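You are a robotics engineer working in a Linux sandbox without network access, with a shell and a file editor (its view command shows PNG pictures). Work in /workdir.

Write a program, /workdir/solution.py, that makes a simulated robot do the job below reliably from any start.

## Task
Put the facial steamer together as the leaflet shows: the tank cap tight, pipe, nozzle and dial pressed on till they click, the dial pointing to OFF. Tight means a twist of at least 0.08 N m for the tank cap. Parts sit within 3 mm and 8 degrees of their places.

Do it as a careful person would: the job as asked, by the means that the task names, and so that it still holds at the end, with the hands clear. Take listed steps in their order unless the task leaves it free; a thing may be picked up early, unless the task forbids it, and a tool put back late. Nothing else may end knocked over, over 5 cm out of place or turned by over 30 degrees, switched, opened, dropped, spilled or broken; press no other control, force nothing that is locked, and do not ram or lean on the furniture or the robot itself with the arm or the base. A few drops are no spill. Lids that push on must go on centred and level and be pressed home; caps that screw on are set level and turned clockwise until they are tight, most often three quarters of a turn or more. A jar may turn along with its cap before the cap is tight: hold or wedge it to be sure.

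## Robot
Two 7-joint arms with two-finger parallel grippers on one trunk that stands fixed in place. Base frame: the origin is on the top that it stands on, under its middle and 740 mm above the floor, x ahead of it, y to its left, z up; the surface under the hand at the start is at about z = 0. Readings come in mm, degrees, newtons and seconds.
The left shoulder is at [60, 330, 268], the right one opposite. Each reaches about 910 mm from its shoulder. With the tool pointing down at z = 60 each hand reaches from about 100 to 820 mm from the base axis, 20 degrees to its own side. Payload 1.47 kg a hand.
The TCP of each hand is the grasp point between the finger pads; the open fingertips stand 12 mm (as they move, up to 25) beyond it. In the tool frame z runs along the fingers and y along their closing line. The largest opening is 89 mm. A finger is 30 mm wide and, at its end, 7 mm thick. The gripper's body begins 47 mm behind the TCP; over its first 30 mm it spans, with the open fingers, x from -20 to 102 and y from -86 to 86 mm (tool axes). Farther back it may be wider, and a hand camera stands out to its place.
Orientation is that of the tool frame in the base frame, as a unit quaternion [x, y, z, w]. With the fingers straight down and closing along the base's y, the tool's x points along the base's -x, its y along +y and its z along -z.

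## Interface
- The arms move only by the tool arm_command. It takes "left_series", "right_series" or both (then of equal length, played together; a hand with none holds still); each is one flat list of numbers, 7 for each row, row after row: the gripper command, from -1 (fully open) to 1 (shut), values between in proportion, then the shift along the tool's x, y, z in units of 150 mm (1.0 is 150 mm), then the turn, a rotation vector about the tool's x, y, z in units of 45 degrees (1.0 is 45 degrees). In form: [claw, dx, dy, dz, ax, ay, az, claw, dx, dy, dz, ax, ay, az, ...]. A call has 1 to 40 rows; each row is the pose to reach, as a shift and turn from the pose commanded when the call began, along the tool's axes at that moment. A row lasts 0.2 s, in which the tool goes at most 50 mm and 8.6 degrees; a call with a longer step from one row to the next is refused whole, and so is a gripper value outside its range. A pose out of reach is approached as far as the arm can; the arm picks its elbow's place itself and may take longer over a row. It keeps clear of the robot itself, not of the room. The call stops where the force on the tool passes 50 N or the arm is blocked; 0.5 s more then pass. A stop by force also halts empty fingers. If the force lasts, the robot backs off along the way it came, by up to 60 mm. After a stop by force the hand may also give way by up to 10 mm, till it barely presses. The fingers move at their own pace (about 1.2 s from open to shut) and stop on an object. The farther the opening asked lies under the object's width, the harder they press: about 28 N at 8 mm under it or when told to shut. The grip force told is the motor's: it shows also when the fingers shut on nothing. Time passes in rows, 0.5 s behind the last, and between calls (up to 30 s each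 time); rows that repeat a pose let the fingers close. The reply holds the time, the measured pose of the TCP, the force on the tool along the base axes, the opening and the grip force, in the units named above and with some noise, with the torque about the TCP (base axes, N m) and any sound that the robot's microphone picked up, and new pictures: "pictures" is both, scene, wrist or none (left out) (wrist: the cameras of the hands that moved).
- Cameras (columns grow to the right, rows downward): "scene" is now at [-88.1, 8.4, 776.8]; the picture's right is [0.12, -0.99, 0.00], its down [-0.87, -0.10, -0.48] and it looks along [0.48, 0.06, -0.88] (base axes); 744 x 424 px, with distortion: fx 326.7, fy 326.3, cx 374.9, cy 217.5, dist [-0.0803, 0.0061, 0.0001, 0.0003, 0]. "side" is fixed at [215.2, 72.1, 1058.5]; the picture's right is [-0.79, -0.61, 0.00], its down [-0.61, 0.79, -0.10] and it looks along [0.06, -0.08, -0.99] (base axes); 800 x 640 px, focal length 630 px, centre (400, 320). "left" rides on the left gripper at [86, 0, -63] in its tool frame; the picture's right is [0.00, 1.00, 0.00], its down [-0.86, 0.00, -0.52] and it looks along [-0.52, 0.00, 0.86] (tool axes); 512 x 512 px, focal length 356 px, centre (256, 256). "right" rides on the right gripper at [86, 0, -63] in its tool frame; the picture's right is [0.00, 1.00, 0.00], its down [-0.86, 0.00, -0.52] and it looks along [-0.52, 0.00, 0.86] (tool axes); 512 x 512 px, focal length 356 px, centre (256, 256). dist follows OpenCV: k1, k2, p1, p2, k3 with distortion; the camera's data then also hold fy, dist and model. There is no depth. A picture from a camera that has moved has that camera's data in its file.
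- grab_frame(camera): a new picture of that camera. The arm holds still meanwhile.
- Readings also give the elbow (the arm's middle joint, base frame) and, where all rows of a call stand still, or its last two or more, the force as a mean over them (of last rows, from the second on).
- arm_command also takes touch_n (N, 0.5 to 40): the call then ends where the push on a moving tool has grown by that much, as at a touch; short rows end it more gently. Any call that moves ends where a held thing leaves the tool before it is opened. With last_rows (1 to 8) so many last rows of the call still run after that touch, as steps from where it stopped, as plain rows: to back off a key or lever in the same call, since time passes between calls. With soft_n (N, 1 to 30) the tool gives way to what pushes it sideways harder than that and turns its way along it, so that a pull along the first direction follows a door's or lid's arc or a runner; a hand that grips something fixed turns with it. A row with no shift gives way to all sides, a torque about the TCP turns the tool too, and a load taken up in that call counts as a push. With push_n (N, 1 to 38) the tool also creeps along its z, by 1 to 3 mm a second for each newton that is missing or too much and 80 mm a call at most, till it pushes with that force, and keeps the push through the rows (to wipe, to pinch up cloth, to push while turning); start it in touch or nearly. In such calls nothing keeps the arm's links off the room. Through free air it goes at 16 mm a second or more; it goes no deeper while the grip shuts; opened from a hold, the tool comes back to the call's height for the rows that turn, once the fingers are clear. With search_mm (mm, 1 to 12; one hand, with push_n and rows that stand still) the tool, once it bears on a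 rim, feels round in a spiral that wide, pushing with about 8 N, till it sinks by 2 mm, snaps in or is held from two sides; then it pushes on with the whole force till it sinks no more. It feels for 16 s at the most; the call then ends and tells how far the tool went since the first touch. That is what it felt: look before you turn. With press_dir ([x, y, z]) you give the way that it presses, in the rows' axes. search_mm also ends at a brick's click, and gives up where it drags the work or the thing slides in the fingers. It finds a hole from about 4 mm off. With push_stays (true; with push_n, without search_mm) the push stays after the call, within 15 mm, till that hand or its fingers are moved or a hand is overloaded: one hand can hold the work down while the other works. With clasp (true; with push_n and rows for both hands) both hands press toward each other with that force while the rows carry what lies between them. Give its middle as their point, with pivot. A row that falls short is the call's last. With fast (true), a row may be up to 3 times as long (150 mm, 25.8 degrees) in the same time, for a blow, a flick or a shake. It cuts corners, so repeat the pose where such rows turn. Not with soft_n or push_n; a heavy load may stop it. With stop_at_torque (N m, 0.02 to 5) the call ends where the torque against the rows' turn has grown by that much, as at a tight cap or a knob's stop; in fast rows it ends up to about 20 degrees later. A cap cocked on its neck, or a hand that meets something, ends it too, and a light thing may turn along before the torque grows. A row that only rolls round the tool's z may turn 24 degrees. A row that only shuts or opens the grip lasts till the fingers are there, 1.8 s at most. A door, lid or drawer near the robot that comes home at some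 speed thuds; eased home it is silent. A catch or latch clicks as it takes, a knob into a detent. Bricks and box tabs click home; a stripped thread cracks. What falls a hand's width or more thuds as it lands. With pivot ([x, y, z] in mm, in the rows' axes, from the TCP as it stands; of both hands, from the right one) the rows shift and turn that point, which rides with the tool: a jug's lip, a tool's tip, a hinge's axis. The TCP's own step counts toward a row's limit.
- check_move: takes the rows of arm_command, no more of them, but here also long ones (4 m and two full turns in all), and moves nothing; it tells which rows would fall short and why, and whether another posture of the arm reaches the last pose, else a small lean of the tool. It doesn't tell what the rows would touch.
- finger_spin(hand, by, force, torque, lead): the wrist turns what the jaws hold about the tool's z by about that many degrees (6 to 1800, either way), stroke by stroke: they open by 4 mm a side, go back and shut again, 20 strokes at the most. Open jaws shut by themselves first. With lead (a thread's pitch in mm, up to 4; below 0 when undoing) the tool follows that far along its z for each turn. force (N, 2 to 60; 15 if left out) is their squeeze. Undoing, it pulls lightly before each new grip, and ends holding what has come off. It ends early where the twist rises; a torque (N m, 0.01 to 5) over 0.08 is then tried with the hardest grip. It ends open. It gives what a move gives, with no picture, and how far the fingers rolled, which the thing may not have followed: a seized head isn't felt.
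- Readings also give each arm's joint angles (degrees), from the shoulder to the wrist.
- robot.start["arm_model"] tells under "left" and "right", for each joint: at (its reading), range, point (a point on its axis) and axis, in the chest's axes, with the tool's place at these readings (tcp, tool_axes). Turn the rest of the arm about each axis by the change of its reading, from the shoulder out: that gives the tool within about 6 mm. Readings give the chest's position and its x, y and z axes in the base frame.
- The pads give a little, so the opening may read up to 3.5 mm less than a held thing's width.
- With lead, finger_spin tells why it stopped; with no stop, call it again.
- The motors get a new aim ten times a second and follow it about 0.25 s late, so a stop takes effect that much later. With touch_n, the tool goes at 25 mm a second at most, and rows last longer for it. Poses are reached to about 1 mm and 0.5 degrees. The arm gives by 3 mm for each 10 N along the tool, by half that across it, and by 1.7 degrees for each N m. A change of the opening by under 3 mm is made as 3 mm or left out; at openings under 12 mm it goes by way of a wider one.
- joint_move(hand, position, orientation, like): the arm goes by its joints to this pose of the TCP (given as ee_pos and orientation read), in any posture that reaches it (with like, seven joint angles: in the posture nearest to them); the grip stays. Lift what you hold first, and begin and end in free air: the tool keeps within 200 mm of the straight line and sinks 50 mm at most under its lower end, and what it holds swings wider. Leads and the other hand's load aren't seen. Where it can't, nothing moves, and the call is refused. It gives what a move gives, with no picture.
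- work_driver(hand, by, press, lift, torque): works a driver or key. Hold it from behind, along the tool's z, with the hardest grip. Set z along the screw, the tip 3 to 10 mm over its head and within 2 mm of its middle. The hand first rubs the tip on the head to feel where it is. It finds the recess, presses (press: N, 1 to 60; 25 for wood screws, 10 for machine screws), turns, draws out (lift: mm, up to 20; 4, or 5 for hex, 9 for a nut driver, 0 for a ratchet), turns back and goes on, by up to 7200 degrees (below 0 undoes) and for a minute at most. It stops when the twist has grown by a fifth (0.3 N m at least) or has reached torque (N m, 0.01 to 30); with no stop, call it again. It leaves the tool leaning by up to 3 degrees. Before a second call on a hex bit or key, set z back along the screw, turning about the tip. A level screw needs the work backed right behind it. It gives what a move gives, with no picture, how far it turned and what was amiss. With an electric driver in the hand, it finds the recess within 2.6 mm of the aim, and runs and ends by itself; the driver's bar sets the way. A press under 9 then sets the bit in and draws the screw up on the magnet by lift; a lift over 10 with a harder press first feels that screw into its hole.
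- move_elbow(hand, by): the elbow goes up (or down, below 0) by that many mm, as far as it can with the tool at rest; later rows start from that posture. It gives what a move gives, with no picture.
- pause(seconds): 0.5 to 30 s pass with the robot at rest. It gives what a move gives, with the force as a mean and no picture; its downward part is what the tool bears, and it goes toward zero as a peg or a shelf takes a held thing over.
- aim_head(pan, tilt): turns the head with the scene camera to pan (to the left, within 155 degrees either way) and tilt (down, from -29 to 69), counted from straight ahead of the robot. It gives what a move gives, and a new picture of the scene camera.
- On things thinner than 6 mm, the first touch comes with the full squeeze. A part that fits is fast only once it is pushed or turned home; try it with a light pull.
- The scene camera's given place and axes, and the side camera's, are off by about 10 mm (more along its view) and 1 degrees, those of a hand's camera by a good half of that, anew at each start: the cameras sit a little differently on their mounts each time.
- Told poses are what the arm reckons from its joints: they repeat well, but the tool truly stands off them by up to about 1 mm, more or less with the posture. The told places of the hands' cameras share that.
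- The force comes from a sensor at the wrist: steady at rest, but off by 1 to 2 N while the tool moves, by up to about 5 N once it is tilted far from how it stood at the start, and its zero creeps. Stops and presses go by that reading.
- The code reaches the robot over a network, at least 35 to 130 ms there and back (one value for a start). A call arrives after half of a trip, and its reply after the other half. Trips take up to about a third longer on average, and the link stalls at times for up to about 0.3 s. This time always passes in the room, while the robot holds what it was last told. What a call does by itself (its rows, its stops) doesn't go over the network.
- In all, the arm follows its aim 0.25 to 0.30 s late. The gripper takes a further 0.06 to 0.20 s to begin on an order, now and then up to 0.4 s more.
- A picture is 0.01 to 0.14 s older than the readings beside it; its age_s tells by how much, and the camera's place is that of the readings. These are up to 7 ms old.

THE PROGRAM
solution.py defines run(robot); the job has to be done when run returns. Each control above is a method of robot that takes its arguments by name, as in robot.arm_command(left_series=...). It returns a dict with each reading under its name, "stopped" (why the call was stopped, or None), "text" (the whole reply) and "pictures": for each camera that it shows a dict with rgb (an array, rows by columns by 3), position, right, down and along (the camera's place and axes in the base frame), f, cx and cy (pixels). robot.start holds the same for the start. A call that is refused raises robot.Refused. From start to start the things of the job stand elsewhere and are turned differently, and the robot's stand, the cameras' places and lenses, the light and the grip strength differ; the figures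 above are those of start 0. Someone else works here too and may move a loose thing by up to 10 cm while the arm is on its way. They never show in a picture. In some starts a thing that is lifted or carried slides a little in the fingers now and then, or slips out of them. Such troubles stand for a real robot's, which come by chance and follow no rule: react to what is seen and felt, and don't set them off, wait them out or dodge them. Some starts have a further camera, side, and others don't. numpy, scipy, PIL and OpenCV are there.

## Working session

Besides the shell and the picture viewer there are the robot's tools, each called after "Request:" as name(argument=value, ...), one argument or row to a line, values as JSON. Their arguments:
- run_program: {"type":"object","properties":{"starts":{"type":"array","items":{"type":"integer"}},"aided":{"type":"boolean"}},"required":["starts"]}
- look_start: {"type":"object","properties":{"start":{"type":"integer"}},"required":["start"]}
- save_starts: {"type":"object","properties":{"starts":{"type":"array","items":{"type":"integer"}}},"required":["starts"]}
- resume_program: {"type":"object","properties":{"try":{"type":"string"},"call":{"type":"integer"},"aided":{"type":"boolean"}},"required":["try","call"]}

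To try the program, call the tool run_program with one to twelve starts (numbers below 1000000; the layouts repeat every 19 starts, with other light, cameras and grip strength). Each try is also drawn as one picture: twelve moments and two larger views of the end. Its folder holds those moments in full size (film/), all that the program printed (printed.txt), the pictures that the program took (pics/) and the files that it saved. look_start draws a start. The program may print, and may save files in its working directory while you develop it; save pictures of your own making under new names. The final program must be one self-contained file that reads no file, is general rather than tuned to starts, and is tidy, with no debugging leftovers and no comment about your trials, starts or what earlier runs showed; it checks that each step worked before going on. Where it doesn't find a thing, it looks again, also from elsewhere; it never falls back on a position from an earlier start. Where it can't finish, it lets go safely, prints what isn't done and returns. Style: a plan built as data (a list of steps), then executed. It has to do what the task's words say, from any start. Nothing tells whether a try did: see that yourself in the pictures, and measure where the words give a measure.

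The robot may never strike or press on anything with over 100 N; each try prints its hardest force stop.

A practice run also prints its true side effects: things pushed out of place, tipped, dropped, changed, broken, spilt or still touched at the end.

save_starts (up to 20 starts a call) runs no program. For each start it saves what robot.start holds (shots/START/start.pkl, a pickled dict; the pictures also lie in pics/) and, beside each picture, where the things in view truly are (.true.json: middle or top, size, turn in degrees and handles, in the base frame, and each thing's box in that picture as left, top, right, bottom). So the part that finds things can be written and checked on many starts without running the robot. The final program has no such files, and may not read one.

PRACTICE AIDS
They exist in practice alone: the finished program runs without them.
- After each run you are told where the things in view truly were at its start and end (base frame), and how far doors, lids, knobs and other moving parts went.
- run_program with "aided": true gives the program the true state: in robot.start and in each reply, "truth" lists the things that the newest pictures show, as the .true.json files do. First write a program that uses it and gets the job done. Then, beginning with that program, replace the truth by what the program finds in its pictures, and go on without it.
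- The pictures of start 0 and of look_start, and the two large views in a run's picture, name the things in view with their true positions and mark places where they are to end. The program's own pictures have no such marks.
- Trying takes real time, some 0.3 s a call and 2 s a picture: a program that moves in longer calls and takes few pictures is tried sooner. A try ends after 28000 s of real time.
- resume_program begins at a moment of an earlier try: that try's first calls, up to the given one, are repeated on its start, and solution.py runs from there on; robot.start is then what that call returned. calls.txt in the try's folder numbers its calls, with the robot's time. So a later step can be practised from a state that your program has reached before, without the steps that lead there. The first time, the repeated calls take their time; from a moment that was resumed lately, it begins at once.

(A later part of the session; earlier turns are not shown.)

```bash
cd /workdir && cat src/d_hand.py src/e_bench.py
```

```text
# ----------------------------------------------------------------------------
# A hand
# ----------------------------------------------------------------------------

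class Trouble(Exception):
    """Something went otherwise than planned."""


POINTING_DOWN = tipped(180)
CAMERA = np.array([86.0, 0.0, -63.0])   # roughly, in the tool frame; enough to aim it
SHOULDER_HEIGHT, WRIST_LENGTH, WRIST_OFFSET = 268.0, 247.0, 76.0
WRIST_LIMIT = 165.0
FOLDED, STRETCHED = 106.0, 640.0        # the least and the greatest way from shoulder to wrist
ROW_SHIFT, ROW_TURN = 40.0, 8.0
GIVE_DOWN, GIVE_ASIDE, BEND = 0.5, 0.3, 0.22  # mm for each newton: along a push, across it, and outward under it


def yaw_of(tool):
    return bearing(tool[:, 1]) - 90.0


@dataclass(eq=False)
class Load:
    """A part in the fingers."""
    part: Thing
    pose: np.ndarray    # in the tool frame
    width: float
    rest: np.ndarray    # how it would be put down


class Hand:
    def __init__(self, robot, side):
        self.robot, self.side = robot, side
        self.outward = 1 if side == "left" else -1
        self.base = np.array([60.0, 330.0 * self.outward, 0.0])
        self.mount = None       # the camera's pose on the wrist
        self.white = 1.0        # the camera's colour cast
        self.calibrated = False
        self.load = None
        self.clicked = False    # whether a click was heard since it last took something
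        self.read(robot.start)
        self.aim, self.opening = self.tool, self.width  # as last commanded

    def read(self, reply):
        side = self.side
        turn = Rotation.from_quat(reply[f"{side}_orientation"]).as_rotvec(degrees=True)
        self.tool = pose(reply[f"{side}_ee_pos"], turn)
        self.elbow = np.array(reply[f"{side}_elbow"], float)
        self.force = np.array(reply.get(f"{side}_mean force", reply[f"{side}_force"]), float)
        self.torque = np.array(reply[f"{side}_ft_torque"], float)
        self.width = reply[f"{side}_width"]
        self.last_joint = reply[f"{side}_joint angles"][-1] * self.outward
        self.stopped = reply.get("stopped")
        self.clicked |= any(line.startswith("heard") and ("snap" in line or "click" in line)
                            for line in reply.get("text", "").splitlines())

    # The shape of the arm

    def polar(self, tool):
        """A pose as bearing and distance from the arm's base, height, wrist angle and lean."""
        offset = tool[:3, 3] - self.base
        lean = turn_of(inverse(spun(yaw_of(tool)) @ POINTING_DOWN) @ tool)
        return np.array([bearing(offset), math.hypot(*offset[:2]), offset[2], self.wrist_angle(tool), *lean])

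    def from_polar(self, angle, radius, height, wrist=0.0, *lean):
        spot = self.base + heading(angle) * radius + UP * height
        return upright(*spot, angle + 180 + wrist) @ POINTING_DOWN @ pose(turn=lean or (0, 0, 0))

    def wrist_angle(self, tool):
        """Zero with the camera on the side away from the arm's base, in the middle of the wrist's range."""
        return wrap(yaw_of(tool) - bearing(tool[:3, 3] - self.base) - 180)

    def facing(self, where):
        """How a thing is turned, counted from the line from the arm's base to it."""
        return bearing(where[:, 0]) - bearing(where[:3, 3] - self.base)

    def stretch(self, tool):
        """How far the wrist is from the shoulder at this pose."""
        x, y, z = apply(inverse(tool), self.base + UP * SHOULDER_HEIGHT)
        return math.hypot(math.hypot(x, y) - WRIST_OFFSET, z + WRIST_LENGTH)

    def limbs(self):
        """The arm as lines, each with the radius that it fills round it."""
        shoulder = self.base + UP * SHOULDER_HEIGHT
        camera, wrist = apply(self.tool, [CAMERA, (0, 0, -WRIST_LENGTH)])
        return [(self.base, shoulder, 70), (shoulder, self.elbow, 80), (self.elbow, wrist, 80),
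                (wrist, self.tool[:3, 3], 70), (wrist, camera, 50)]

    def route(self, start, goal, rows=1):
        """Poses on an arc round the arm's base, along which the wrist stays within its range."""
        first = self.polar(start)
        if start is self.aim:
            first[3] = self.last_joint + wrap(first[3] - self.last_joint)
        change = self.polar(goal) - first
        if abs(wrap(change[3])) < 10:
            change[3] = wrap(change[3])
        length = math.hypot(math.radians(change[0]) * (first[1] + max(change[1], 0)), *change[1:3])
        angle = abs(change[0] + change[3]) + np.linalg.norm(change[4:])
        count = math.ceil(max(length / ROW_SHIFT, angle / ROW_TURN, 1) / rows)
        return [self.from_polar(*(first + change * (k + 1) / count)) for k in range(count)]

    def overlooking(self, point, height, wrist):
        """The pose at this height from which the camera sees a point, clear of the fingers and what they hold."""
        yaw = bearing(point - self.base) + 180 + wrist
        back = (height - CAMERA[2] - point[2]) * (0.2 if self.load else 0.55) - CAMERA[0]
        return upright(*(point - heading(yaw) * back)[:2], height, yaw) @ POINTING_DOWN

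    def hang(self):
        """How far the hand or its load may reach below the TCP."""
        if self.load is None:
            return 35.0
        return max(35.0, np.linalg.norm(apply(self.load.pose, self.load.part.skin), axis=1).max())

    def carried(self):
        """The pose of its load."""
        return self.tool @ self.load.pose

    # Moves

    def series(self, poses):
        """Rows through these poses. Their turn runs on past half a circle, without a jump."""
        claw, turn, rows = np.clip(1 - 2 * self.opening / FULL_OPENING, -1, 1), np.zeros(3), []
        for step in (inverse(self.aim) @ where for where in poses):
            least = turn_of(step)
            axis = least / (np.linalg.norm(least) + 1e-9)
            turn = least + 360 * round((turn - least) @ axis / 360) * axis
            rows += [claw, *step[:3, 3] / 150, *turn / 45]
        return {f"{self.side}_series": [float(value) for value in rows]}

    def path(self, stops, rows=1):
        """Poses along the routes from stop to stop, so many rows apart."""
        return [where for start, goal in zip((self.aim, *stops), stops) for where in self.route(start, goal, rows)]

    def reaches(self, path):
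        try:
            return "fall short" not in self.robot.check_move(**self.series(path))["text"]
        except self.robot.Refused:
            return False

    def play(self, poses, **options):
        """Runs rows through these poses, and keeps track of the commanded pose, which the robot does not tell."""
        reply = self.robot.arm_command(**self.series(poses), **options)
        self.read(reply)
        goal = poses[-1]
        if "push_n" in options:
            self.aim = raised(goal, self.tool[2, 3] - GIVE_DOWN * self.force[2] - goal[2, 3])
        elif goal is not self.aim:
            on_goal = alike(goal, self.tool, 1.5, 1.5) and not self.stopped
            self.aim = shifted(goal, 0.3 * (self.tool - goal)[:3, 3]) if on_goal else self.tool
        if self.load and abs(self.width - self.load.width) > 4:
            name = self.load.part.name
            self.let_go()
            raise Trouble(f"the {name} left the fingers")
        return reply

    def rest(self, seconds):
        """Waits in free air, and takes the pose that the hand then has for the commanded one."""
        self.read(self.robot.pause(seconds=seconds))
        self.aim = self.tool

    def raise_elbow(self):
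        """Long moves swing the elbow aside and wear the joints' range away; this takes it back up."""
        across = heading(bearing(apply(self.tool, -UP * WRIST_LENGTH) - self.base) + 90)
        if abs((self.elbow - self.base) @ across) > 60:
            self.read(self.robot.move_elbow(hand=self.side, by=300))

    def move(self, goal, within=3.0):
        for _ in range(3):
            poses = self.route(self.aim, goal) + [goal]
            for first in range(0, len(poses), 20):
                self.play(poses[first:first + 20])
                if self.stopped:
                    raise Trouble(f"the {self.side} hand was stopped on its way")
            if len(poses) > 3:
                self.raise_elbow()
            if alike(goal, self.tool, within, 1.5):
                return
        if not alike(goal, self.tool, max(within, 3), 2):
            raise Trouble(f"the {self.side} hand fell short")

    def unfold(self):
        """Tips the wrist away from the shoulder, as an arm that is folded to its end may not get straight up."""
        for _ in range(6):
            if self.stretch(self.tool) < FOLDED + 15:
                steps = [raised(self.aim, 5) @ pose(turn=4 * heading(angle)) for angle in range(0, 360, 30)]
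                self.play([max(steps, key=self.stretch)] * 2, touch_n=10)

    def rise(self, height):
        if self.tool[2, 3] < height - 3:
            self.move(raised(self.tool, height - self.tool[2, 3]), within=12)

    def feel(self, drop, force=4.0, shift=1.5):
        """Goes straight down by at most drop, or up if that is below 0; tells whether a touch ended it."""
        count = int(np.clip(math.ceil(abs(drop) / shift), 1, 40))
        self.play([raised(self.aim, -drop * (k + 1) / count) for k in range(count)], touch_n=force)
        return bool(self.stopped)

    def lower(self, goal, within=3.0):
        """Lines up over a goal, and comes down on it so gently that a thing in the way is felt."""
        drop = max(self.aim[2, 3] - goal[2, 3], 0)
        if not alike(raised(goal, drop), self.tool, 0.7, 0.7):
            self.move(raised(goal, drop))
        if self.feel(self.aim[2, 3] - goal[2, 3], force=7, shift=5) and self.tool[2, 3] > goal[2, 3] + 2:
            raise Trouble(f"the {self.side} hand met something on its way down")
        if not alike(goal, self.tool, within, 1.5):
            self.move(goal, within)

    def set_opening(self, opening):
        self.opening = opening
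        self.play([self.aim] * 3)

    def let_go(self):
        self.load = None
        self.set_opening(min(self.width + RELEASE, FULL_OPENING))

    def push(self, force, line=None):
        """Presses straight down. The arm bends outward under the load; given a pose, it is kept over that."""
        aside = np.zeros(3)
        if line is not None and self.force[2] > 3:
            outward = heading(bearing(self.tool[:3, 3] - self.base))
            aside = (line - self.tool)[:3, 3] + GIVE_ASIDE * self.force - BEND * (force - self.force[2]) * outward
        poses = [shifted(self.aim, aside * LEVEL * min((k + 1) / 3, 1)) for k in range(7)]
        self.play(poses, push_n=force, press_dir=[float(value) for value in -UP @ self.aim[:3, :3]])

    def look(self):
        picture = self.play([self.aim], pictures="wrist")["pictures"][self.side]
        self.wrist = told_camera(picture)
        self.wrist[:3, 3] = self.tool[:3, 3]
        if self.mount is None:
            self.mount = inverse(self.wrist) @ told_camera(picture)
        own = placed(fingers(self.width), self.tool)
        if self.load:
            own += placed(self.load.part.model, self.carried())
        return View(picture, self.wrist @ self.mount, self.white, own)


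# ----------------------------------------------------------------------------
# The bench: what is known of the things on it, and how the hands get about
# ----------------------------------------------------------------------------

LOOKOUT = 295.0         # the greatest height of the TCP
HEAD_STAND = [((0, 0, 0), (0, 0, 40), 66), ((-20, 0, 100), (55, 0, 100), 40), ((-22, 0, 0), (-22, 0, 800), 45)]
WORKSPACE = ((-500, -750, -1000), (380, 620, 1000))     # the hands stay in it; from where the body first stood
HAND_HULL = skin_of(HAND_BODY + fingers(40), 35.0)


class Bench:
    def __init__(self, robot):
        self.robot = robot
        self.hands = [Hand(robot, side) for side in ("left", "right")]
        self.hand = self.hands[0]   # the one at work; the other is parked
        self.body = None
        self.stood = None           # the body's pose before a hand moved it
        self.leaflet = None
        self.workspace = None
        self.trays = []
        self.loose = {}             # part: its pose in the base frame
        self.mounted = {}           # part: its pose in the body's frame
        self.home = set()           # the mounted parts that were felt to be home

    # What stands where

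    def assembly(self, parts):
        """The model of these mounted parts, in the body's frame."""
        return [item for part in parts for item in placed(part.model, self.mounted[part])]

    def scene(self, *without):
        steamer = BODY.model + self.assembly(part for part in self.mounted if part not in without)
        scene = placed(LEAFLET.model, self.leaflet) + ([] if BODY in without else placed(steamer, self.body))
        scene += [item for tray in self.trays for item in placed(TRAY_SOLIDS, tray)]
        return scene + [item for part, where in self.loose.items() if part not in without
                        for item in placed(part.model, where)]

    def top(self, parts):
        return max((self.mounted[part][2, 3] + part.height for part in parts), default=0.0)

    def grounded(self, spots):
        """The spots, each at the height of what is under it."""
        for tray in self.trays:
            spots[(np.abs(apply(inverse(tray), spots)[:, :2]) < (118, 88)).all(axis=1), 2] = TRAY_FLOOR
        on_body = apply(inverse(self.body), spots)[:, :2]
        spots[(np.abs(on_body) < (85, 62)).all(axis=1), 2] = DECK
        spots[np.linalg.norm(on_body - WELL[:2], axis=1) < TANK.radius, 2] = SEATS[FILTER].mouth
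        return spots

    def in_seat(self, part, where):
        """Whether a part has entered its seat, where it may hold on so that the body would follow if it were lifted."""
        seat = SEATS[part]
        return stands(where) and span(where[:, 3], apply(self.body, seat.spot)) < 6 and where[2, 3] < seat.mouth

    def occupied(self, part, where):
        """Whether something else is known to be where a part would be at this pose."""
        middle = apply(where, part.middle)
        others = [(apply(place, other.middle), 0.7 * (part.radius + other.radius))
                  for other, place in self.loose.items() if other is not part]
        others += [(foot, 65) for foot in (np.zeros(3), *(hand.base for hand in self.hands))]
        eye = middle + UP * 1000
        buried = cast(placed(BODY.model, self.body), eye, apply(where, part.skin) - eye)[0] < 0.998
        return (any(span(middle, spot) < radius for spot, radius in others) or self.in_seat(part, part.upended(where))
                or (buried.mean() > 0.1 and not self.in_seat(part, where)))

    def missing(self):
        held = self.hand.load and self.hand.load.part
        return [part for part in PARTS if part not in (*self.loose, *self.mounted, held)]

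    # Getting about

    def leeway(self, tool):
        """How far the hand at work would be from the rest of the robot, the leaflet and the workspace's bounds."""
        points = apply(tool, HAND_HULL)
        other = self.hands[self.hand is self.hands[0]]
        limbs = [*HEAD_STAND, (self.hand.base, self.hand.base + UP * SHOULDER_HEIGHT, 55)]
        limbs += [(start, end, radius + 30) for start, end, radius in other.limbs()]
        (board, where), = placed(LEAFLET.model, self.leaflet)
        return min(board.outside(apply(inverse(where), points)).min() - 35, -self.workspace.outside(points).max(),
                   *(distance(points, start, end) - radius for start, end, radius in limbs))

    def above(self, tool):
        """The pose over this one at which the hand and its load clear all parts."""
        clear = max(TRAY_FLOOR + PIPE.height, self.top(self.mounted) + 8) + 20 + self.hand.hang()
        return raised(tool, max(min(clear, LOOKOUT) - tool[2, 3], 0))

    def can_reach(self, goal):
        """Whether the hand at work gets to a pose by way of the heights."""
        hand = self.hand
        stops = self.above(hand.tool), self.above(goal), goal
        least = min(self.leeway(hand.tool) - 5, 0)
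        return all(self.leeway(tool) > least for tool in hand.path(stops)) and hand.reaches(hand.path(stops, 4))

    def fly(self, goal):
        """Up, across, and no farther down than is clear of all parts."""
        self.hand.rise(self.above(self.hand.tool)[2, 3])
        self.hand.move(self.above(goal))

    def park(self, hand):
        """Takes a hand high up and well to its side of the body, ahead of its own base."""
        aside = 0 if self.body is None else 400 + (self.body[1, 3] - hand.base[1]) * hand.outward
        angle = math.degrees(math.asin(np.clip(aside / 320, 0.05, 0.85)))
        spot = hand.from_polar(angle * hand.outward, 320, LOOKOUT)
        if not alike(spot, hand.tool, 30, 10):
            hand.move(raised(hand.tool, LOOKOUT - hand.tool[2, 3]), within=12)
            hand.opening = 40.0
            hand.move(spot)

    def hands_for(self, *points):
        """Sets each hand to work in turn that sees truly and is near enough to all points, the nearest first."""
        able = [self.hand] if self.hand.load else [hand for hand in self.hands if hand.calibrated]
        ways = {hand: np.array([span(point, hand.base) for point in points]) for hand in able}
        for hand in sorted(able, key=lambda hand: (ways[hand] ** 4).sum()):
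            if ways[hand].max() < 620:
                yield self.use(hand)

    def use(self, hand):
        if hand is not self.hand:
            self.park(self.hand)
            self.hand = hand
            hand.rest(0.5)
        return hand

    def overlook(self, point, height, wrist=0.0):
        """A view of a point, from as near this height and wrist angle as can be; None if no hand gets there."""
        for hand in self.hands_for(point):
            lengthened = hand_skin(FULL_OPENING) + (0, 0, hand.hang() - 10)
            approach, scene, options = Approach(self, lengthened, wrist), self.scene(), []
            for z, angle in product(np.arange(height, LOOKOUT + 1, 30), range(-160, 161, 20)):
                tool = hand.overlooking(point, z, angle)
                eye = apply(tool, CAMERA)
                hidden = cast(scene, eye, np.array([point - eye]))[0][0] < 0.85
                options.append(((z - height) / 25 + 8 * hidden + ((angle - wrist) / 50) ** 2, tool))
            goal = approach.cheapest(options)
            if goal is not None:
                hand.opening = hand.opening if hand.load else 70.0
                self.fly(goal)
                if hand.tool[2, 3] > goal[2, 3] + 5:
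                    hand.lower(goal)
                return hand.look()
        return None


class Approach:
    """Rates poses of the hand at work among the things round it."""

    def __init__(self, bench, skin, wrist=0.0, without=()):
        self.bench, self.hand, self.skin, self.wrist = bench, bench.hand, skin, wrist
        self.relief = Relief(bench.scene(*without))
        self.reached = {}

    def cost(self, tool):
        wrist, stretch = self.hand.wrist_angle(tool), self.hand.stretch(tool)
        if abs(wrist) > WRIST_LIMIT or not FOLDED < stretch < STRETCHED:
            return math.inf
        room = self.relief.room(apply(tool, self.skin))
        leeway = room and self.bench.leeway(tool)
        if leeway <= 0:
            return math.inf
        blind = self.relief.room(apply(tool, segment(CAMERA, np.array([40.0, 0, -15]), 4)[0])) < 10
        return (60 / room + 4 * blind + 0.2 * (180 - tilt_of(tool)) + ((wrist - self.wrist) / 80) ** 2
                + (max(50 - leeway, 0) / 25) ** 2 + (max(135 - stretch, 0) / 15) ** 2)

    def in_reach(self, tool):
        key = tuple(np.round(tool, 2).ravel())
        if key not in self.reached:
            self.reached[key] = self.bench.can_reach(tool)
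        return self.reached[key]

    def cheapest(self, options, tries=30):
        """Of poses, each with a cost of its own, the one in reach that costs least in all; None if there is none."""
        rated = [(own + self.cost(tool), tool) for own, tool in options]
        return next((tool for tool in ranked(rated, tries) if self.in_reach(tool)), None)


def ranked(options, count):
    """The cheapest of options that come each behind its cost."""
    return [option for cost, option in sorted(options, key=lambda item: item[0])[:count] if cost < math.inf]
```

```bash
cd /workdir && cat src/f_find.py
```

```text
# ----------------------------------------------------------------------------
# Finding the body, and setting the cameras true by it
# ----------------------------------------------------------------------------

ASTRAY = 130.0                          # how far from its last place a thing is looked for first
CLEAR, SURE, LIKELY = 0.75, 0.6, 0.48   # the support that needs no second look, that finds, and that confirms a thing
HEAD_AIMS = ((0, 63), (0, 63), (-30, 63), (30, 63), (0, 45))
WORK_AREA = (280, -60)
CALIBRATION_VIEWS = (  # the TCP's height, the wrist's angle, and how far to the side of the body the camera looks
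    (175, -80, 35), (175, 80, -35), (130, 0, 45), (130, 0, -45))


def best(sightings, support, shown=0.55):
    """The sighting with the most evidence, of those with enough support that show enough of the thing."""
    return max((s for s in sightings if s.support >= support and s.shown >= shown),
               key=lambda s: s.evidence, default=None)


def on_table(where):
    return upright(*where[:2, 3], 0, bearing(where[:, 0]))


def scan_body(bench, view, reach, sweep, lifts=(0,), slack=(8, 8, 1, 0, 0, 5)):
    """The body within reach and sweep of its last pose; where the camera is not yet true it may seem lifted."""
    thing = Thing("assembly", BODY.model + bench.assembly(bench.mounted), 60, BODY.height)
    rests = [rest for lift in lifts for rest in turns(upright(0, 0, lift, bearing(bench.body[:, 0])), sweep, 3, 72)]
    guesses = scan(view, thing, rests, patch(bench.body[:3, 3], reach, BODY.grain), BODY.grain)
    return best([refine([view], thing.model, guess, [], slack, 6) for guess in guesses], SURE, 0.4)


def see_body(bench, view):
    """Brings the body's pose up to date; tells whether the hand can go on as planned."""
    last = on_table(bench.body)
    found = refine([view], BODY.model + bench.assembly(bench.mounted), last, [], (2, 2, 0.2, 0, 0, 2), 6)
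    if found.shown < 0.15:
        return True
    if found.support < CLEAR:
        found = best(filter(None, [found, scan_body(bench, view, 20, 20)]), LIKELY, 0)
    if found is None:
        refind_body(bench)
        return False
    bench.body = found.pose
    return alike(last, found.pose, 4, 4)


def refind_body(bench):
    for height, wrist in ((230, 0), (LOOKOUT, 0), (LOOKOUT, 80), (LOOKOUT, -80)):
        view = bench.overlook(bench.body[:3, 3] + UP * DECK, height, wrist)
        found = view and scan_body(bench, view, ASTRAY + 20, 120)
        if found:
            bench.body = found.pose
            return
    raise Trouble("the body is not to be seen")


def shot_of_body(bench, height, wrist, aside, reach, sweep):
    """One of the shots that solve_mount takes; None if the hand does not get there or does not see the body."""
    hand = bench.hand
    goals = [hand.overlooking(bench.body[:3, 3] + UP * DECK, height + rise, wrist) @ pose((0, aside, 0))
             for rise in (0, 40) if height + rise <= LOOKOUT]
    goal = next((goal for goal in goals if bench.leeway(goal) > 0 and hand.reaches(hand.path([goal], 4))), None)
    if goal is None:
        return None
    hand.opening = FULL_OPENING
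    hand.move(goal)
    view = hand.look()
    found = scan_body(bench, view, reach, sweep, (-12, 0, 12), (10, 10, 10, 1, 1, 5))
    if found is None:
        return None
    bench.body = on_table(found.pose)
    hand.white = hand.white * colour_cast(view, found.pose)
    return view, hand.wrist, found.pose


def colour_cast(view, body):
    """The colour that the body's white deck has in a view."""
    colour = np.linalg.solve(CHANNELS, view.colour(apply(body, patch((0, 0), 60, 5) + UP * DECK)))
    return colour / colour.mean()


def calibrate(bench, hand):
    """Finds how a hand's camera sits on its wrist, from views of the body all round."""
    bench.use(hand)
    for wrist in (0, 0, 60, -60):
        hand.rise(LOOKOUT)
        shots = [shot_of_body(bench, LOOKOUT, wrist, 0, ASTRAY + 20, 90)]
        if shots[0]:
            shots += [shot_of_body(bench, *view, 30, 16) for view in CALIBRATION_VIEWS]
        shots = [shot for shot in shots if shot]
        if len(shots) >= 4:
            mount, body, support = solve_mount(shots, hand.mount)
            if support > SURE:
                hand.mount, hand.calibrated, bench.body = mount, True, body
                return


def head_view(bench, pan, tilt):
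    picture = bench.robot.aim_head(pan=pan, tilt=tilt)["pictures"]["scene"]
    return View(picture, told_camera(picture))


def find_leaflet(bench):
    """The pose of the leaflet behind the body; if it is not to be seen, as near a one as leaves room to work."""
    behind = bench.body[:3, 3] + (280, 0, 0)
    for tilt in (55, 45):
        view = head_view(bench, bearing(behind), tilt)
        guesses = scan(view, LEAFLET, turns(spun(-90), 70, LEAFLET.grain, 250), patch(behind, 220, 8), LEAFLET.grain)
        found = best([refine([view], LEAFLET.model, guess, [], (20, 20, 0, 0, 0, 10), 6) for guess in guesses], LIKELY)
        if found:
            return found.pose
    return upright(*behind - (60, 0, 0), -90)


def body_guesses(bench):
    """Poses at which the head camera makes out the body, the likeliest of each picture first."""
    spots = patch(WORK_AREA, 420, 5)
    spots = spots[np.abs(spots[:, 0] - WORK_AREA[0]) < 200]
    for pan, tilt in HEAD_AIMS:
        view = head_view(bench, pan, tilt)
        sightings = [refine([view], BODY.model, guess, [], (20, 20, 10, 0, 0, 10))
                     for guess in scan(view, BODY, turns(ORIGIN, 360, 9, 110), spots, 5)]
        yield from ranked([(-s.support, on_table(s.pose)) for s in sightings if s.support > LIKELY], 2)
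        park_both(bench)


def park_both(bench, _=None):
    for hand in bench.hands:
        bench.park(hand)


def find_body(bench, _):
    """Finds the body, and sets the camera of each hand that is near enough to work on it."""
    for guess in body_guesses(bench):
        bench.body, bench.workspace = guess, Box(*guess[:3, 3] + WORKSPACE)
        park_both(bench)
        bench.leaflet = find_leaflet(bench)
        near = [hand for hand in bench.hands if span(guess[:, 3], hand.base) < 510]
        for hand in near:
            calibrate(bench, hand)
        if any(hand.calibrated for hand in near):
            return
    raise Trouble("the body is not to be seen")


# ----------------------------------------------------------------------------
# Finding the loose things
# ----------------------------------------------------------------------------

CROSS = np.array([(0, 0, 0), (1, 0, 0), (-1, 0, 0), (0, 1, 0), (0, -1, 0)]) / 3  # in a part's widths
SEATED_SLACK = (1, 1, 1, 4, 4)


def scan_tray(bench, view, centre):
    guesses = scan(view, TRAY, turns(ORIGIN, TRAY.period, TRAY.grain, 110), patch(centre, 200, TRAY.grain), TRAY.grain)
    found = best([refine([view], TRAY.model, guess, placed(BODY.model, bench.body), (20, 20, 0, 0, 0, 10), 6)
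                  for guess in guesses if gap(guess, bench.body) > 120], LIKELY)
    if found:
        bench.trays = [tray for tray in bench.trays if gap(tray, found.pose) > 150] + [found.pose]
    return found


def fit_part(bench, views, part, guess):
    """The part's pose near a guess; it has no support where the colour is wrong or something else stands."""
    slack = (5, 5, 2 * (len(views) > 1), 0, 0, 20 if part.period else 0)
    if lies(guess):
        slack = (5, 5, 3, 6, 6, 15)
    elif bench.in_seat(part, guess):
        slack = SEATED_SLACK + slack[5:]
    found = refine(views, part.model, guess, bench.scene(), slack)
    cross = apply(found.pose, part.middle) + CROSS * part.width
    if bench.occupied(part, found.pose) or not any(view.tinted(cross, part.tints) for view in views):
        found.support = 0.0
    return found


def scan_part(bench, view, part, centre, reach, falls=()):
    """Sightings of a part within reach of a point, upright or fallen in one of these ways."""
    guesses = []
    for tilt, roll in ((0, 0), *falls):
        rest = part.resting(tilt, roll)
        step = part.grain * (1.4 if lies(rest) else 1)
        spots = bench.grounded(patch(centre, reach, step))
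        middles = spots + apply(rest, part.middle)
        open_to_view = cast(placed(LEAFLET.model, bench.leaflet), view.eye, middles - view.eye)[0] > 1
        spots = spots[open_to_view & view.tinted(middles[:, None] + CROSS * part.width, part.tints)]
        rests = turns(rest, 360, step, part.height / 2) if lies(rest) else turns(rest, part.period, step, 24)
        guesses += scan(view, part, rests, spots, step)
    return [fit_part(bench, [view], part, guess) for guess in guesses]


def study(bench, part, guesses):
    """Looks from three sides for a part at or near guesses that lie at one place; tells whether it is there."""
    middle, height = apply(guesses[0], part.middle), max(part.top(guesses[0]) + 60, 150)
    views = [view for wrist in (-80, 0, 80) if (view := bench.overlook(middle, height, wrist))]

    def best_fit(poses, support):
        poses = poses + [part.upended(where) for where in poses if not part.reversible]
        return best([fit_part(bench, views, part, where) for where in poses], support) if views else None

    found = best_fit(guesses, LIKELY)
    if found is None or found.support < CLEAR:
        sightings = [sighting for view in views for sighting in scan_part(bench, view, part, middle, 45, part.falls)]
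        nearby = best_fit(ranked([(-s.evidence, s.pose) for s in sightings if s.support > LIKELY], 4), SURE)
        found = best(filter(None, (found, nearby)), LIKELY)
    if found:
        note(bench, views[-1], part, fit_part(bench, views, part, found.pose).pose)
    return found is not None


def note(bench, view, part, where):
    """Records a loose part's pose. The dial keeps the yaw that it had until its mark is read anew."""
    if part is DIAL and stands(where):
        where = upright(*where[:3, 3], bearing(bench.loose.get(DIAL, where)[:, 0]))
        marked = read_mark(view, where)
        where = where if marked is None else marked
    bench.loose[part] = where


def track(bench, view, part):
    """Brings a loose part's pose up to date; tells whether it is found, or is out of the view's sight."""
    last = bench.loose[part]
    there = fit_part(bench, [view], part, last)
    if there.shown < 0.5 or (not stands(last) and there.support > LIKELY):
        return True
    found = (best([there], SURE, 0) or best(scan_part(bench, view, part, last[:3, 3], ASTRAY), SURE)
             or best([there], LIKELY, 0))
    if found:
        note(bench, view, part, found.pose)
    return found is not None


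def track_round(bench, view, part):
    """Tracks a part and its neighbours; tells whether all stand where they stood. Forgets the part if it is gone."""
    known = {other: where for other, where in bench.loose.items() if gap(where, bench.loose[part]) < 200}
    if part not in [other for other in PARTS if other in known and track(bench, view, other)]:
        del bench.loose[part]
        return False
    stayed = all(alike(where, bench.loose[other], 5, 12 if other is part else 360) for other, where in known.items())
    if not stayed:
        scan_tray(bench, view, bench.loose[part][:3, 3])
    return stayed


def find_parts(bench, _):
    """Looks for a tray on either side of the body and for the parts in them, and then for any part still missing."""
    places = [bench.body[:3, 3] * LEVEL + (0, side * 290, 0) for side in (bench.hand.outward, -bench.hand.outward)]
    for wrist, place in product((0, 80, -80), places):
        view = bench.overlook(place, LOOKOUT, wrist) if bench.missing() else None
        tray = view and scan_tray(bench, view, place)
        view = tray and bench.overlook(tray.pose[:3, 3], 220, wrist)
        for part in bench.missing() if view else ():
            neutral = part.tints <= {"white", "dark"}
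            found = best(scan_part(bench, view, part, tray.pose[:3, 3], 140), CLEAR if neutral else SURE)
            if found:
                note(bench, view, part, found.pose)
    for part in bench.missing():
        hunt(bench, part)


def hunt(bench, part):
    """Looks all over the table for a part that may have fallen, first under the hand."""
    seat, here, tried = SEATS[part], bench.hand.tool[:3, 3] * LEVEL, []
    grid = [bench.body[:3, 3] * LEVEL + (x, y, 0) for x in (-80, 120) for y in range(-460, 461, 230)]
    for wrist, point in product((0, 90, -90), [here] + sorted(grid, key=lambda point: span(point, here))):
        view = bench.overlook(point, LOOKOUT, wrist)
        if view is None:
            continue
        sightings = scan_part(bench, view, part, point, 220, part.falls)
        sightings += [fit_part(bench, [view], part, bench.body @ seat.pose(foot))
                      for foot in np.arange(seat.foot, seat.mouth + 1, 4.0)]
        guesses = ranked([(-s.support, s.pose) for s in sightings if s.support > LIKELY and s.shown > 0.4], 6)
        middles = [apply(guess, part.middle) for guess in guesses]
        for middle in middles:
            if all(span(middle, other) > 20 for other in tried):
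                tried.append(middle)
                if study(bench, part, list(compress(guesses, [span(middle, other) < 30 for other in middles]))):
                    return
    raise Trouble(f"the {part.name} is not to be seen")
```

```bash
cd /workdir && cat src/g_take.py
```

```text
# ----------------------------------------------------------------------------
# Making room at the body
# ----------------------------------------------------------------------------

EASE = 16.5                 # the most that a grip on the dial should cost at its seat
SLIDE, SWIVEL = 42.0, 24.0  # so little that the body is still in its place
SHIFTS = {0: 0.0, SLIDE: 1.0, 2 * SLIDE: 12.0}  # each with its cost; the long one is a last resort
RIM_WIDTH = 63.0


def awkwardness(bench, body):
    """What the best grip on the dial would cost at its seat, were the body at this pose with all else on it."""
    trial, home = copy(bench), body @ SEATS[DIAL].pose()
    trial.body, trial.loose, trial.mounted = body, {}, {part: seat.pose() for part, seat in SEATS.items()}
    options = ranked([(cost, (cost, grip)) for cost, grip in seat_grips(trial, DIAL)], 6)
    return next((cost for cost, grip in options if trial.can_reach(home @ grip)), math.inf)


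def roomier(bench):
    """A free pose of the body at which the dial is easier to set on; None if none is needed or there is none."""
    options = [(awkwardness(bench, bench.body), None)]
    if options[0][0] <= EASE:
        return None
    stood, relief = on_table(bench.body) if bench.stood is None else bench.stood, Relief(bench.scene(BODY))
    for (shift, effort), swivel in product(SHIFTS.items(), (0, -SWIVEL, SWIVEL)):
        for angle in range(-90, 91, 30) if shift else [0]:
            goal = shifted(stood @ spun(swivel), shift * heading(angle))
            if relief.room(apply(raised(goal, 2), BODY.skin)) > 4:
                options.append((effort + abs(swivel) / SWIVEL + awkwardness(bench, goal), goal))
    return min(options, key=lambda option: option[0])[1]


def drag_body(bench, goal):
    """Draws the body toward a pose by the rim of its well; it may lag, as the rim turns a little between the pads."""
    hand = bench.hand
    before, after = (Approach(bench, hand_skin(RIM_WIDTH + FINGER_ROOM), without=gone) for gone in ([], [BODY]))
    grips = [pose(WELL) @ straddling(DECK + 4, yaw, 0, RIM_WIDTH) for yaw in range(0, 360, 15)]
    tool = before.cheapest([(after.cost(goal @ grip), bench.body @ grip) for grip in grips])
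    if tool is None:
        return
    grip, hand.opening = inverse(bench.body) @ tool, RIM_WIDTH + FINGER_ROOM
    bench.fly(tool)
    if not see_body(bench, hand.look()):
        raise Trouble("the body has been moved")
    hand.lower(on_table(bench.body) @ grip)
    bench.stood = on_table(bench.body) if bench.stood is None else bench.stood
    hand.set_opening(RIM_WIDTH - SQUEEZE)
    if abs(hand.width - RIM_WIDTH) < 4:
        hand.play(hand.route(hand.aim, goal @ grip), touch_n=15)
    bench.body = on_table(hand.tool @ inverse(grip))
    hand.let_go()
    hand.move(raised(hand.tool, 90))
    see_body(bench, hand.look())


def make_room(bench, _):
    """Slides the body a little if the robot stands so near that the dial could hardly be set on."""
    next(bench.hands_for(bench.loose.get(DIAL, bench.body)[:3, 3], bench.body[:3, 3]), None)
    goal = roomier(bench)
    for _ in range(4):
        if goal is not None and not alike(bench.body, goal, 6, 4):
            drag_body(bench, goal)


# ----------------------------------------------------------------------------
# Picking a part up and putting it down
# ----------------------------------------------------------------------------

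PINCH_LEANS = (0, -15, 15, -30, 30, -37, 37, -45, 45, 53, 60)
SPOTS = [(x, y, 0) for x in range(-130, 71, 40) for y in range(-360, 361, 40)]  # to put a part on; from the body
NEAREST = 125.0  # no part is put down nearer to the robot


def seat_approach(bench, part):
    seat = SEATS[part]
    return Approach(bench, hand_skin(part.width + RELEASE), seat.wrist, (part, *seat.onto))


def seated(bench, part, grip):
    """The tool's poses with which a part in this grip is home, each behind its cost."""
    home = bench.body @ SEATS[part].pose()
    if SEATS[part].aimed:
        return [(abs(spin), home @ spun(spin) @ grip) for spin in (0, -2, 2)]
    return [(0, home @ spun(spin) @ grip) for spin in part.yaws]


def seat_grips(bench, part):
    """The grips with which the hand at work has room to set a part on its seat, each behind its cost."""
    seat, setting, options = SEATS[part], seat_approach(bench, part), []
    home = bench.body @ seat.pose()
    for lean in seat.leans:
        grips = [gripping(part, yaw, lean) for yaw in part.yaws]
        costs = [max(setting.cost(home @ spun(spin) @ grip) for spin in ((-4, 4) if seat.aimed else (0,)))
                 for grip in grips]
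        options += zip(costs if seat.aimed else [min(costs)] * len(grips), grips)
    return [(cost, grip) for cost, grip in options if cost < math.inf and fits(part, grip)]


def come_over(bench, part, grip, opening):
    """Brings the open hand close over a loose part; tells whether all round it stands where it was thought to."""
    hand = bench.hand
    hand.opening = opening
    bench.fly(bench.loose[part] @ grip)
    if track_round(bench, hand.look(), part):
        goal = bench.loose[part] @ grip
        hand.lower(raised(goal, part.top(bench.loose[part]) + 18 - lowest_fingertip(goal, opening)))
        if track_round(bench, hand.look(), part):
            return True
    view = part in bench.loose and bench.overlook(bench.loose[part][:3, 3], 200)
    if view:
        track_round(bench, view, part)
    return False


def pick(bench, part, grip, girth, rest, room):
    """Grips a loose part, unless things round it have moved; tells whether it did."""
    if not come_over(bench, part, grip, girth + room):
        return False
    hand, where = bench.hand, bench.loose.pop(part)
    hand.lower(where @ grip)
    hand.set_opening(girth - SQUEEZE)
    if abs(hand.width - girth) > 3:
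        hand.let_go()
        raise Trouble(f"the fingers did not close on the {part.name}")
    held = inverse(hand.tool) @ where
    held[1, 3] -= apply(held, part.middle)[1]   # the jaws have centred it
    hand.load, hand.clicked = Load(part, held, hand.width, rest), False
    if not bench.in_seat(part, where) and hand.feel(-15, force=10, shift=5):
        hand.let_go()
        raise Trouble(f"the {part.name} sticks fast")
    return True


def see_held(hand, view):
    """Looks how the load has slid or swung between the pads; tells whether its axis has kept its bearing."""
    part, where = hand.load.part, hand.carried()
    slid = [raised(where, -slide) for slide in np.arange(0, part.height - part.grip, 0.75)]
    support = [Match(view, part.model, guess, reach=2.0).support() for guess in slid]
    if max(support) > max(0.4, max(support[:3]) + 0.12):
        where = slid[np.argmax(support)]

    def fit(guess):
        return refine([view], part.model, guess, [], (2, 0.5, 2, 0, 4, 0), 5, spun(yaw_of(hand.tool)))

    found = fit(where)
    if found.support < SURE:
        pads = hand.tool @ pose((0, 0, fingertip(hand.width) - 6))
        guesses = [pads @ tipped(swing) @ inverse(pads) @ guess for guess in slid[::3] for swing in range(-60, 61, 10)]
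        guesses = ranked([(-Match(view, part.model, guess, reach=6).clearness(), guess) for guess in guesses], 5)
        found = best(map(fit, guesses), found.support + 0.15, 0) or found
    swung = found.support > SURE and angle_between(where, found.pose) > 7
    drop = where[2, 3] - found.pose[2, 3]
    where = found.pose if swung else raised(where, -drop * (drop > 5))
    marked = read_mark(view, where) if part is DIAL else None
    hand.load.pose = inverse(hand.tool) @ (where if marked is None else marked)
    return not swung


def pinches(part, where, goal):
    """Grips across a part as it rests, each with its cost and the rest in which it puts the part down at goal tilt."""
    tilt, up, options = tilt_of(where), where[2, :3], []
    for sign, lean, height, clearance in product((1, -1), PINCH_LEANS, np.linspace(*part.flank, 5), (2, 12)):
        before, after = part.resting(sign * tilt), part.resting(sign * goal)
        grip = pose(UP * height) @ tipped(180 + lean - sign * tilt) @ pose((0, 0, 8 - fingertip(part.width)))
        grip = off_floor(off_floor(grip, part.width, before, clearance), part.width, after, 2)
        if (min(PINCH_LEANS) <= lean + sign * (goal - tilt) <= max(PINCH_LEANS)
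                and apply(after @ grip, hand_skin(part.width + FINGER_ROOM))[:, 2].min() > 1):
            for yaw in [bearing(-sign * up)] if lies(where) else range(0, 360, 30):
                pinch = spun(yaw) @ grip
                length = purchase(part, pinch)
                if length >= 4 and fits(part, pinch):
                    options.append((30 / length + abs(height / part.height - 0.5), pinch, after @ spun(-yaw)))
    return options


def raising(part, where):
    """The pinches that turn a fallen part a quarter turn nearer to upright."""
    return [] if stands(where) else pinches(part, where, 0 if lies(where) else 90)


def end_pinches(part, where):
    """Grips on the ends of a short part that lies, in the same form."""
    rest = part.resting(tilt_of(where), 180 - bearing(where[2, :3]))
    return [(0, inverse(rest) @ straddling(2, yaw, lean, part.height), rest)
            for yaw, lean in product((90, 270), (0, -20, 20, -40, 40)) if lies(where) and part.height < 40]


def next_grips(bench, part, rest):
    """The grips in which a part that is left in this rest would have to be taken; none if any will do."""
    if not stands(rest):
        return ranked([(cost, grip) for cost, grip, _ in raising(part, rest)], 16)
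    needed = ranked(seat_grips(bench, part), 12) if SEATS[part].aimed else []
    return [grip for grip in needed if bench.can_reach(bench.body @ SEATS[part].pose() @ grip)]


def landing(bench, part, grip, girth, rest):
    """The tool's pose with which a part in this grip rests free, handy for what is next; None if none is in reach."""
    here = bench.loose.get(part, bench.hand.tool)[:3, 3] * LEVEL
    obstacles = skin_of(bench.scene(part), 12.0)
    obstacles = obstacles[obstacles[:, 2] > TRAY_FLOOR + 3]
    lifted = apply(inverse(rest @ grip) @ raised(rest, 3), part.skin)
    putting = Approach(bench, np.vstack([hand_skin(girth + RELEASE), lifted]), without=[part])
    taking = Approach(bench, hand_skin(part.width + FINGER_ROOM), without=[part])
    spots, places = bench.body[:3, 3] * LEVEL + SPOTS, []
    for spot in bench.grounded(np.vstack([here, spots[spots[:, 0] > NEAREST]])):
        clearance = (np.linalg.norm((obstacles - spot) * LEVEL, axis=1) - 0.3 * obstacles[:, 2]).min()
        for yaw in range(0, 360, 30) if clearance > part.radius else ():
            where = upright(*spot, yaw) @ rest
            cost = 400 / (clearance + 10) + span(spot, here) / 80 + putting.cost(where @ grip)
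            places.append((cost, (cost, where)))
    for later in (next_grips(bench, part, rest), [grip]):
        options = [(cost + taking.cost(where @ other), (where, other))
                   for cost, where in ranked(places, 200) for other in later]
        for where, other in ranked(options, 30):
            if putting.in_reach(where @ grip) and taking.in_reach(where @ other):
                return where @ grip
    return None


def put_down(bench):
    """Sets the load down on a free spot, by touch, and looks how it rests there."""
    hand, load = bench.hand, bench.hand.load
    see_held(hand, hand.look())
    goal = landing(bench, load.part, inverse(load.pose), load.width, load.rest)
    if goal is None:
        raise Trouble(f"there is no room to put the {load.part.name} down")
    bench.fly(goal)
    hand.lower(raised(goal, 40))
    hand.feel(44, force=2.5)
    hand.let_go()
    hand.move(hand.tool @ pose((0, 0, -20)))
    bench.loose[load.part] = goal @ load.pose
    if not study(bench, load.part, [goal @ load.pose]):
        del bench.loose[load.part]


def rearrange(bench, part):
    """Puts a loose part down anew: a quarter turn nearer to upright if that can be done, or else at a handier place."""
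    where = bench.loose[part]
    ways = [(part.width, raising(part, where)), (part.width, pinches(part, where, tilt_of(where))),
            (part.height, end_pinches(part, where))]
    for room, (girth, grips) in product((FINGER_ROOM, TIGHT_ROOM), ways):
        for _ in bench.hands_for(where[:3, 3]) if grips else ():
            taking = Approach(bench, hand_skin(girth + room), without=[part])
            options = [(own + taking.cost(where @ grip), (grip, rest)) for own, grip, rest in grips]
            reached = (option for option in ranked(options, 40) if taking.in_reach(where @ option[0]))
            for grip, rest in islice(reached, 4):
                if landing(bench, part, grip, girth, rest) is not None:
                    if pick(bench, part, grip, girth, rest, room):
                        put_down(bench)
                    return
    if not study(bench, part, [where]):
        del bench.loose[part]
    raise Trouble(f"no hand can take the {part.name}")


def choose_grip(bench, part):
    """A grip with which a hand can both take a standing part and set it on its seat; None if there is none."""
    where, home = bench.loose[part], bench.body @ SEATS[part].pose()
    for _ in bench.hands_for(where[:3, 3], home[:3, 3], home[:3, 3]):
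        taking = Approach(bench, hand_skin(part.width + FINGER_ROOM), without=[part])
        setting = seat_approach(bench, part)
        options = [(cost + taking.cost(where @ grip), grip) for cost, grip in seat_grips(bench, part)]
        for grip in ranked(options, 80):
            if setting.cheapest(seated(bench, part, grip)) is not None and taking.in_reach(where @ grip):
                return grip
    return None


def take(bench, part):
    """Takes a part in a grip with which it can be set on; finds it, stands it up or moves it first if need be."""
    for _ in range(8):
        if bench.hand.load:
            return
        if part not in bench.loose:
            hunt(bench, part)
        grip = choose_grip(bench, part) if stands(bench.loose[part]) else None
        if grip is None:
            rearrange(bench, part)
        elif pick(bench, part, grip, part.width, ORIGIN, FINGER_ROOM):
            return
    raise Trouble(f"the {part.name} cannot be taken as it is needed")
```

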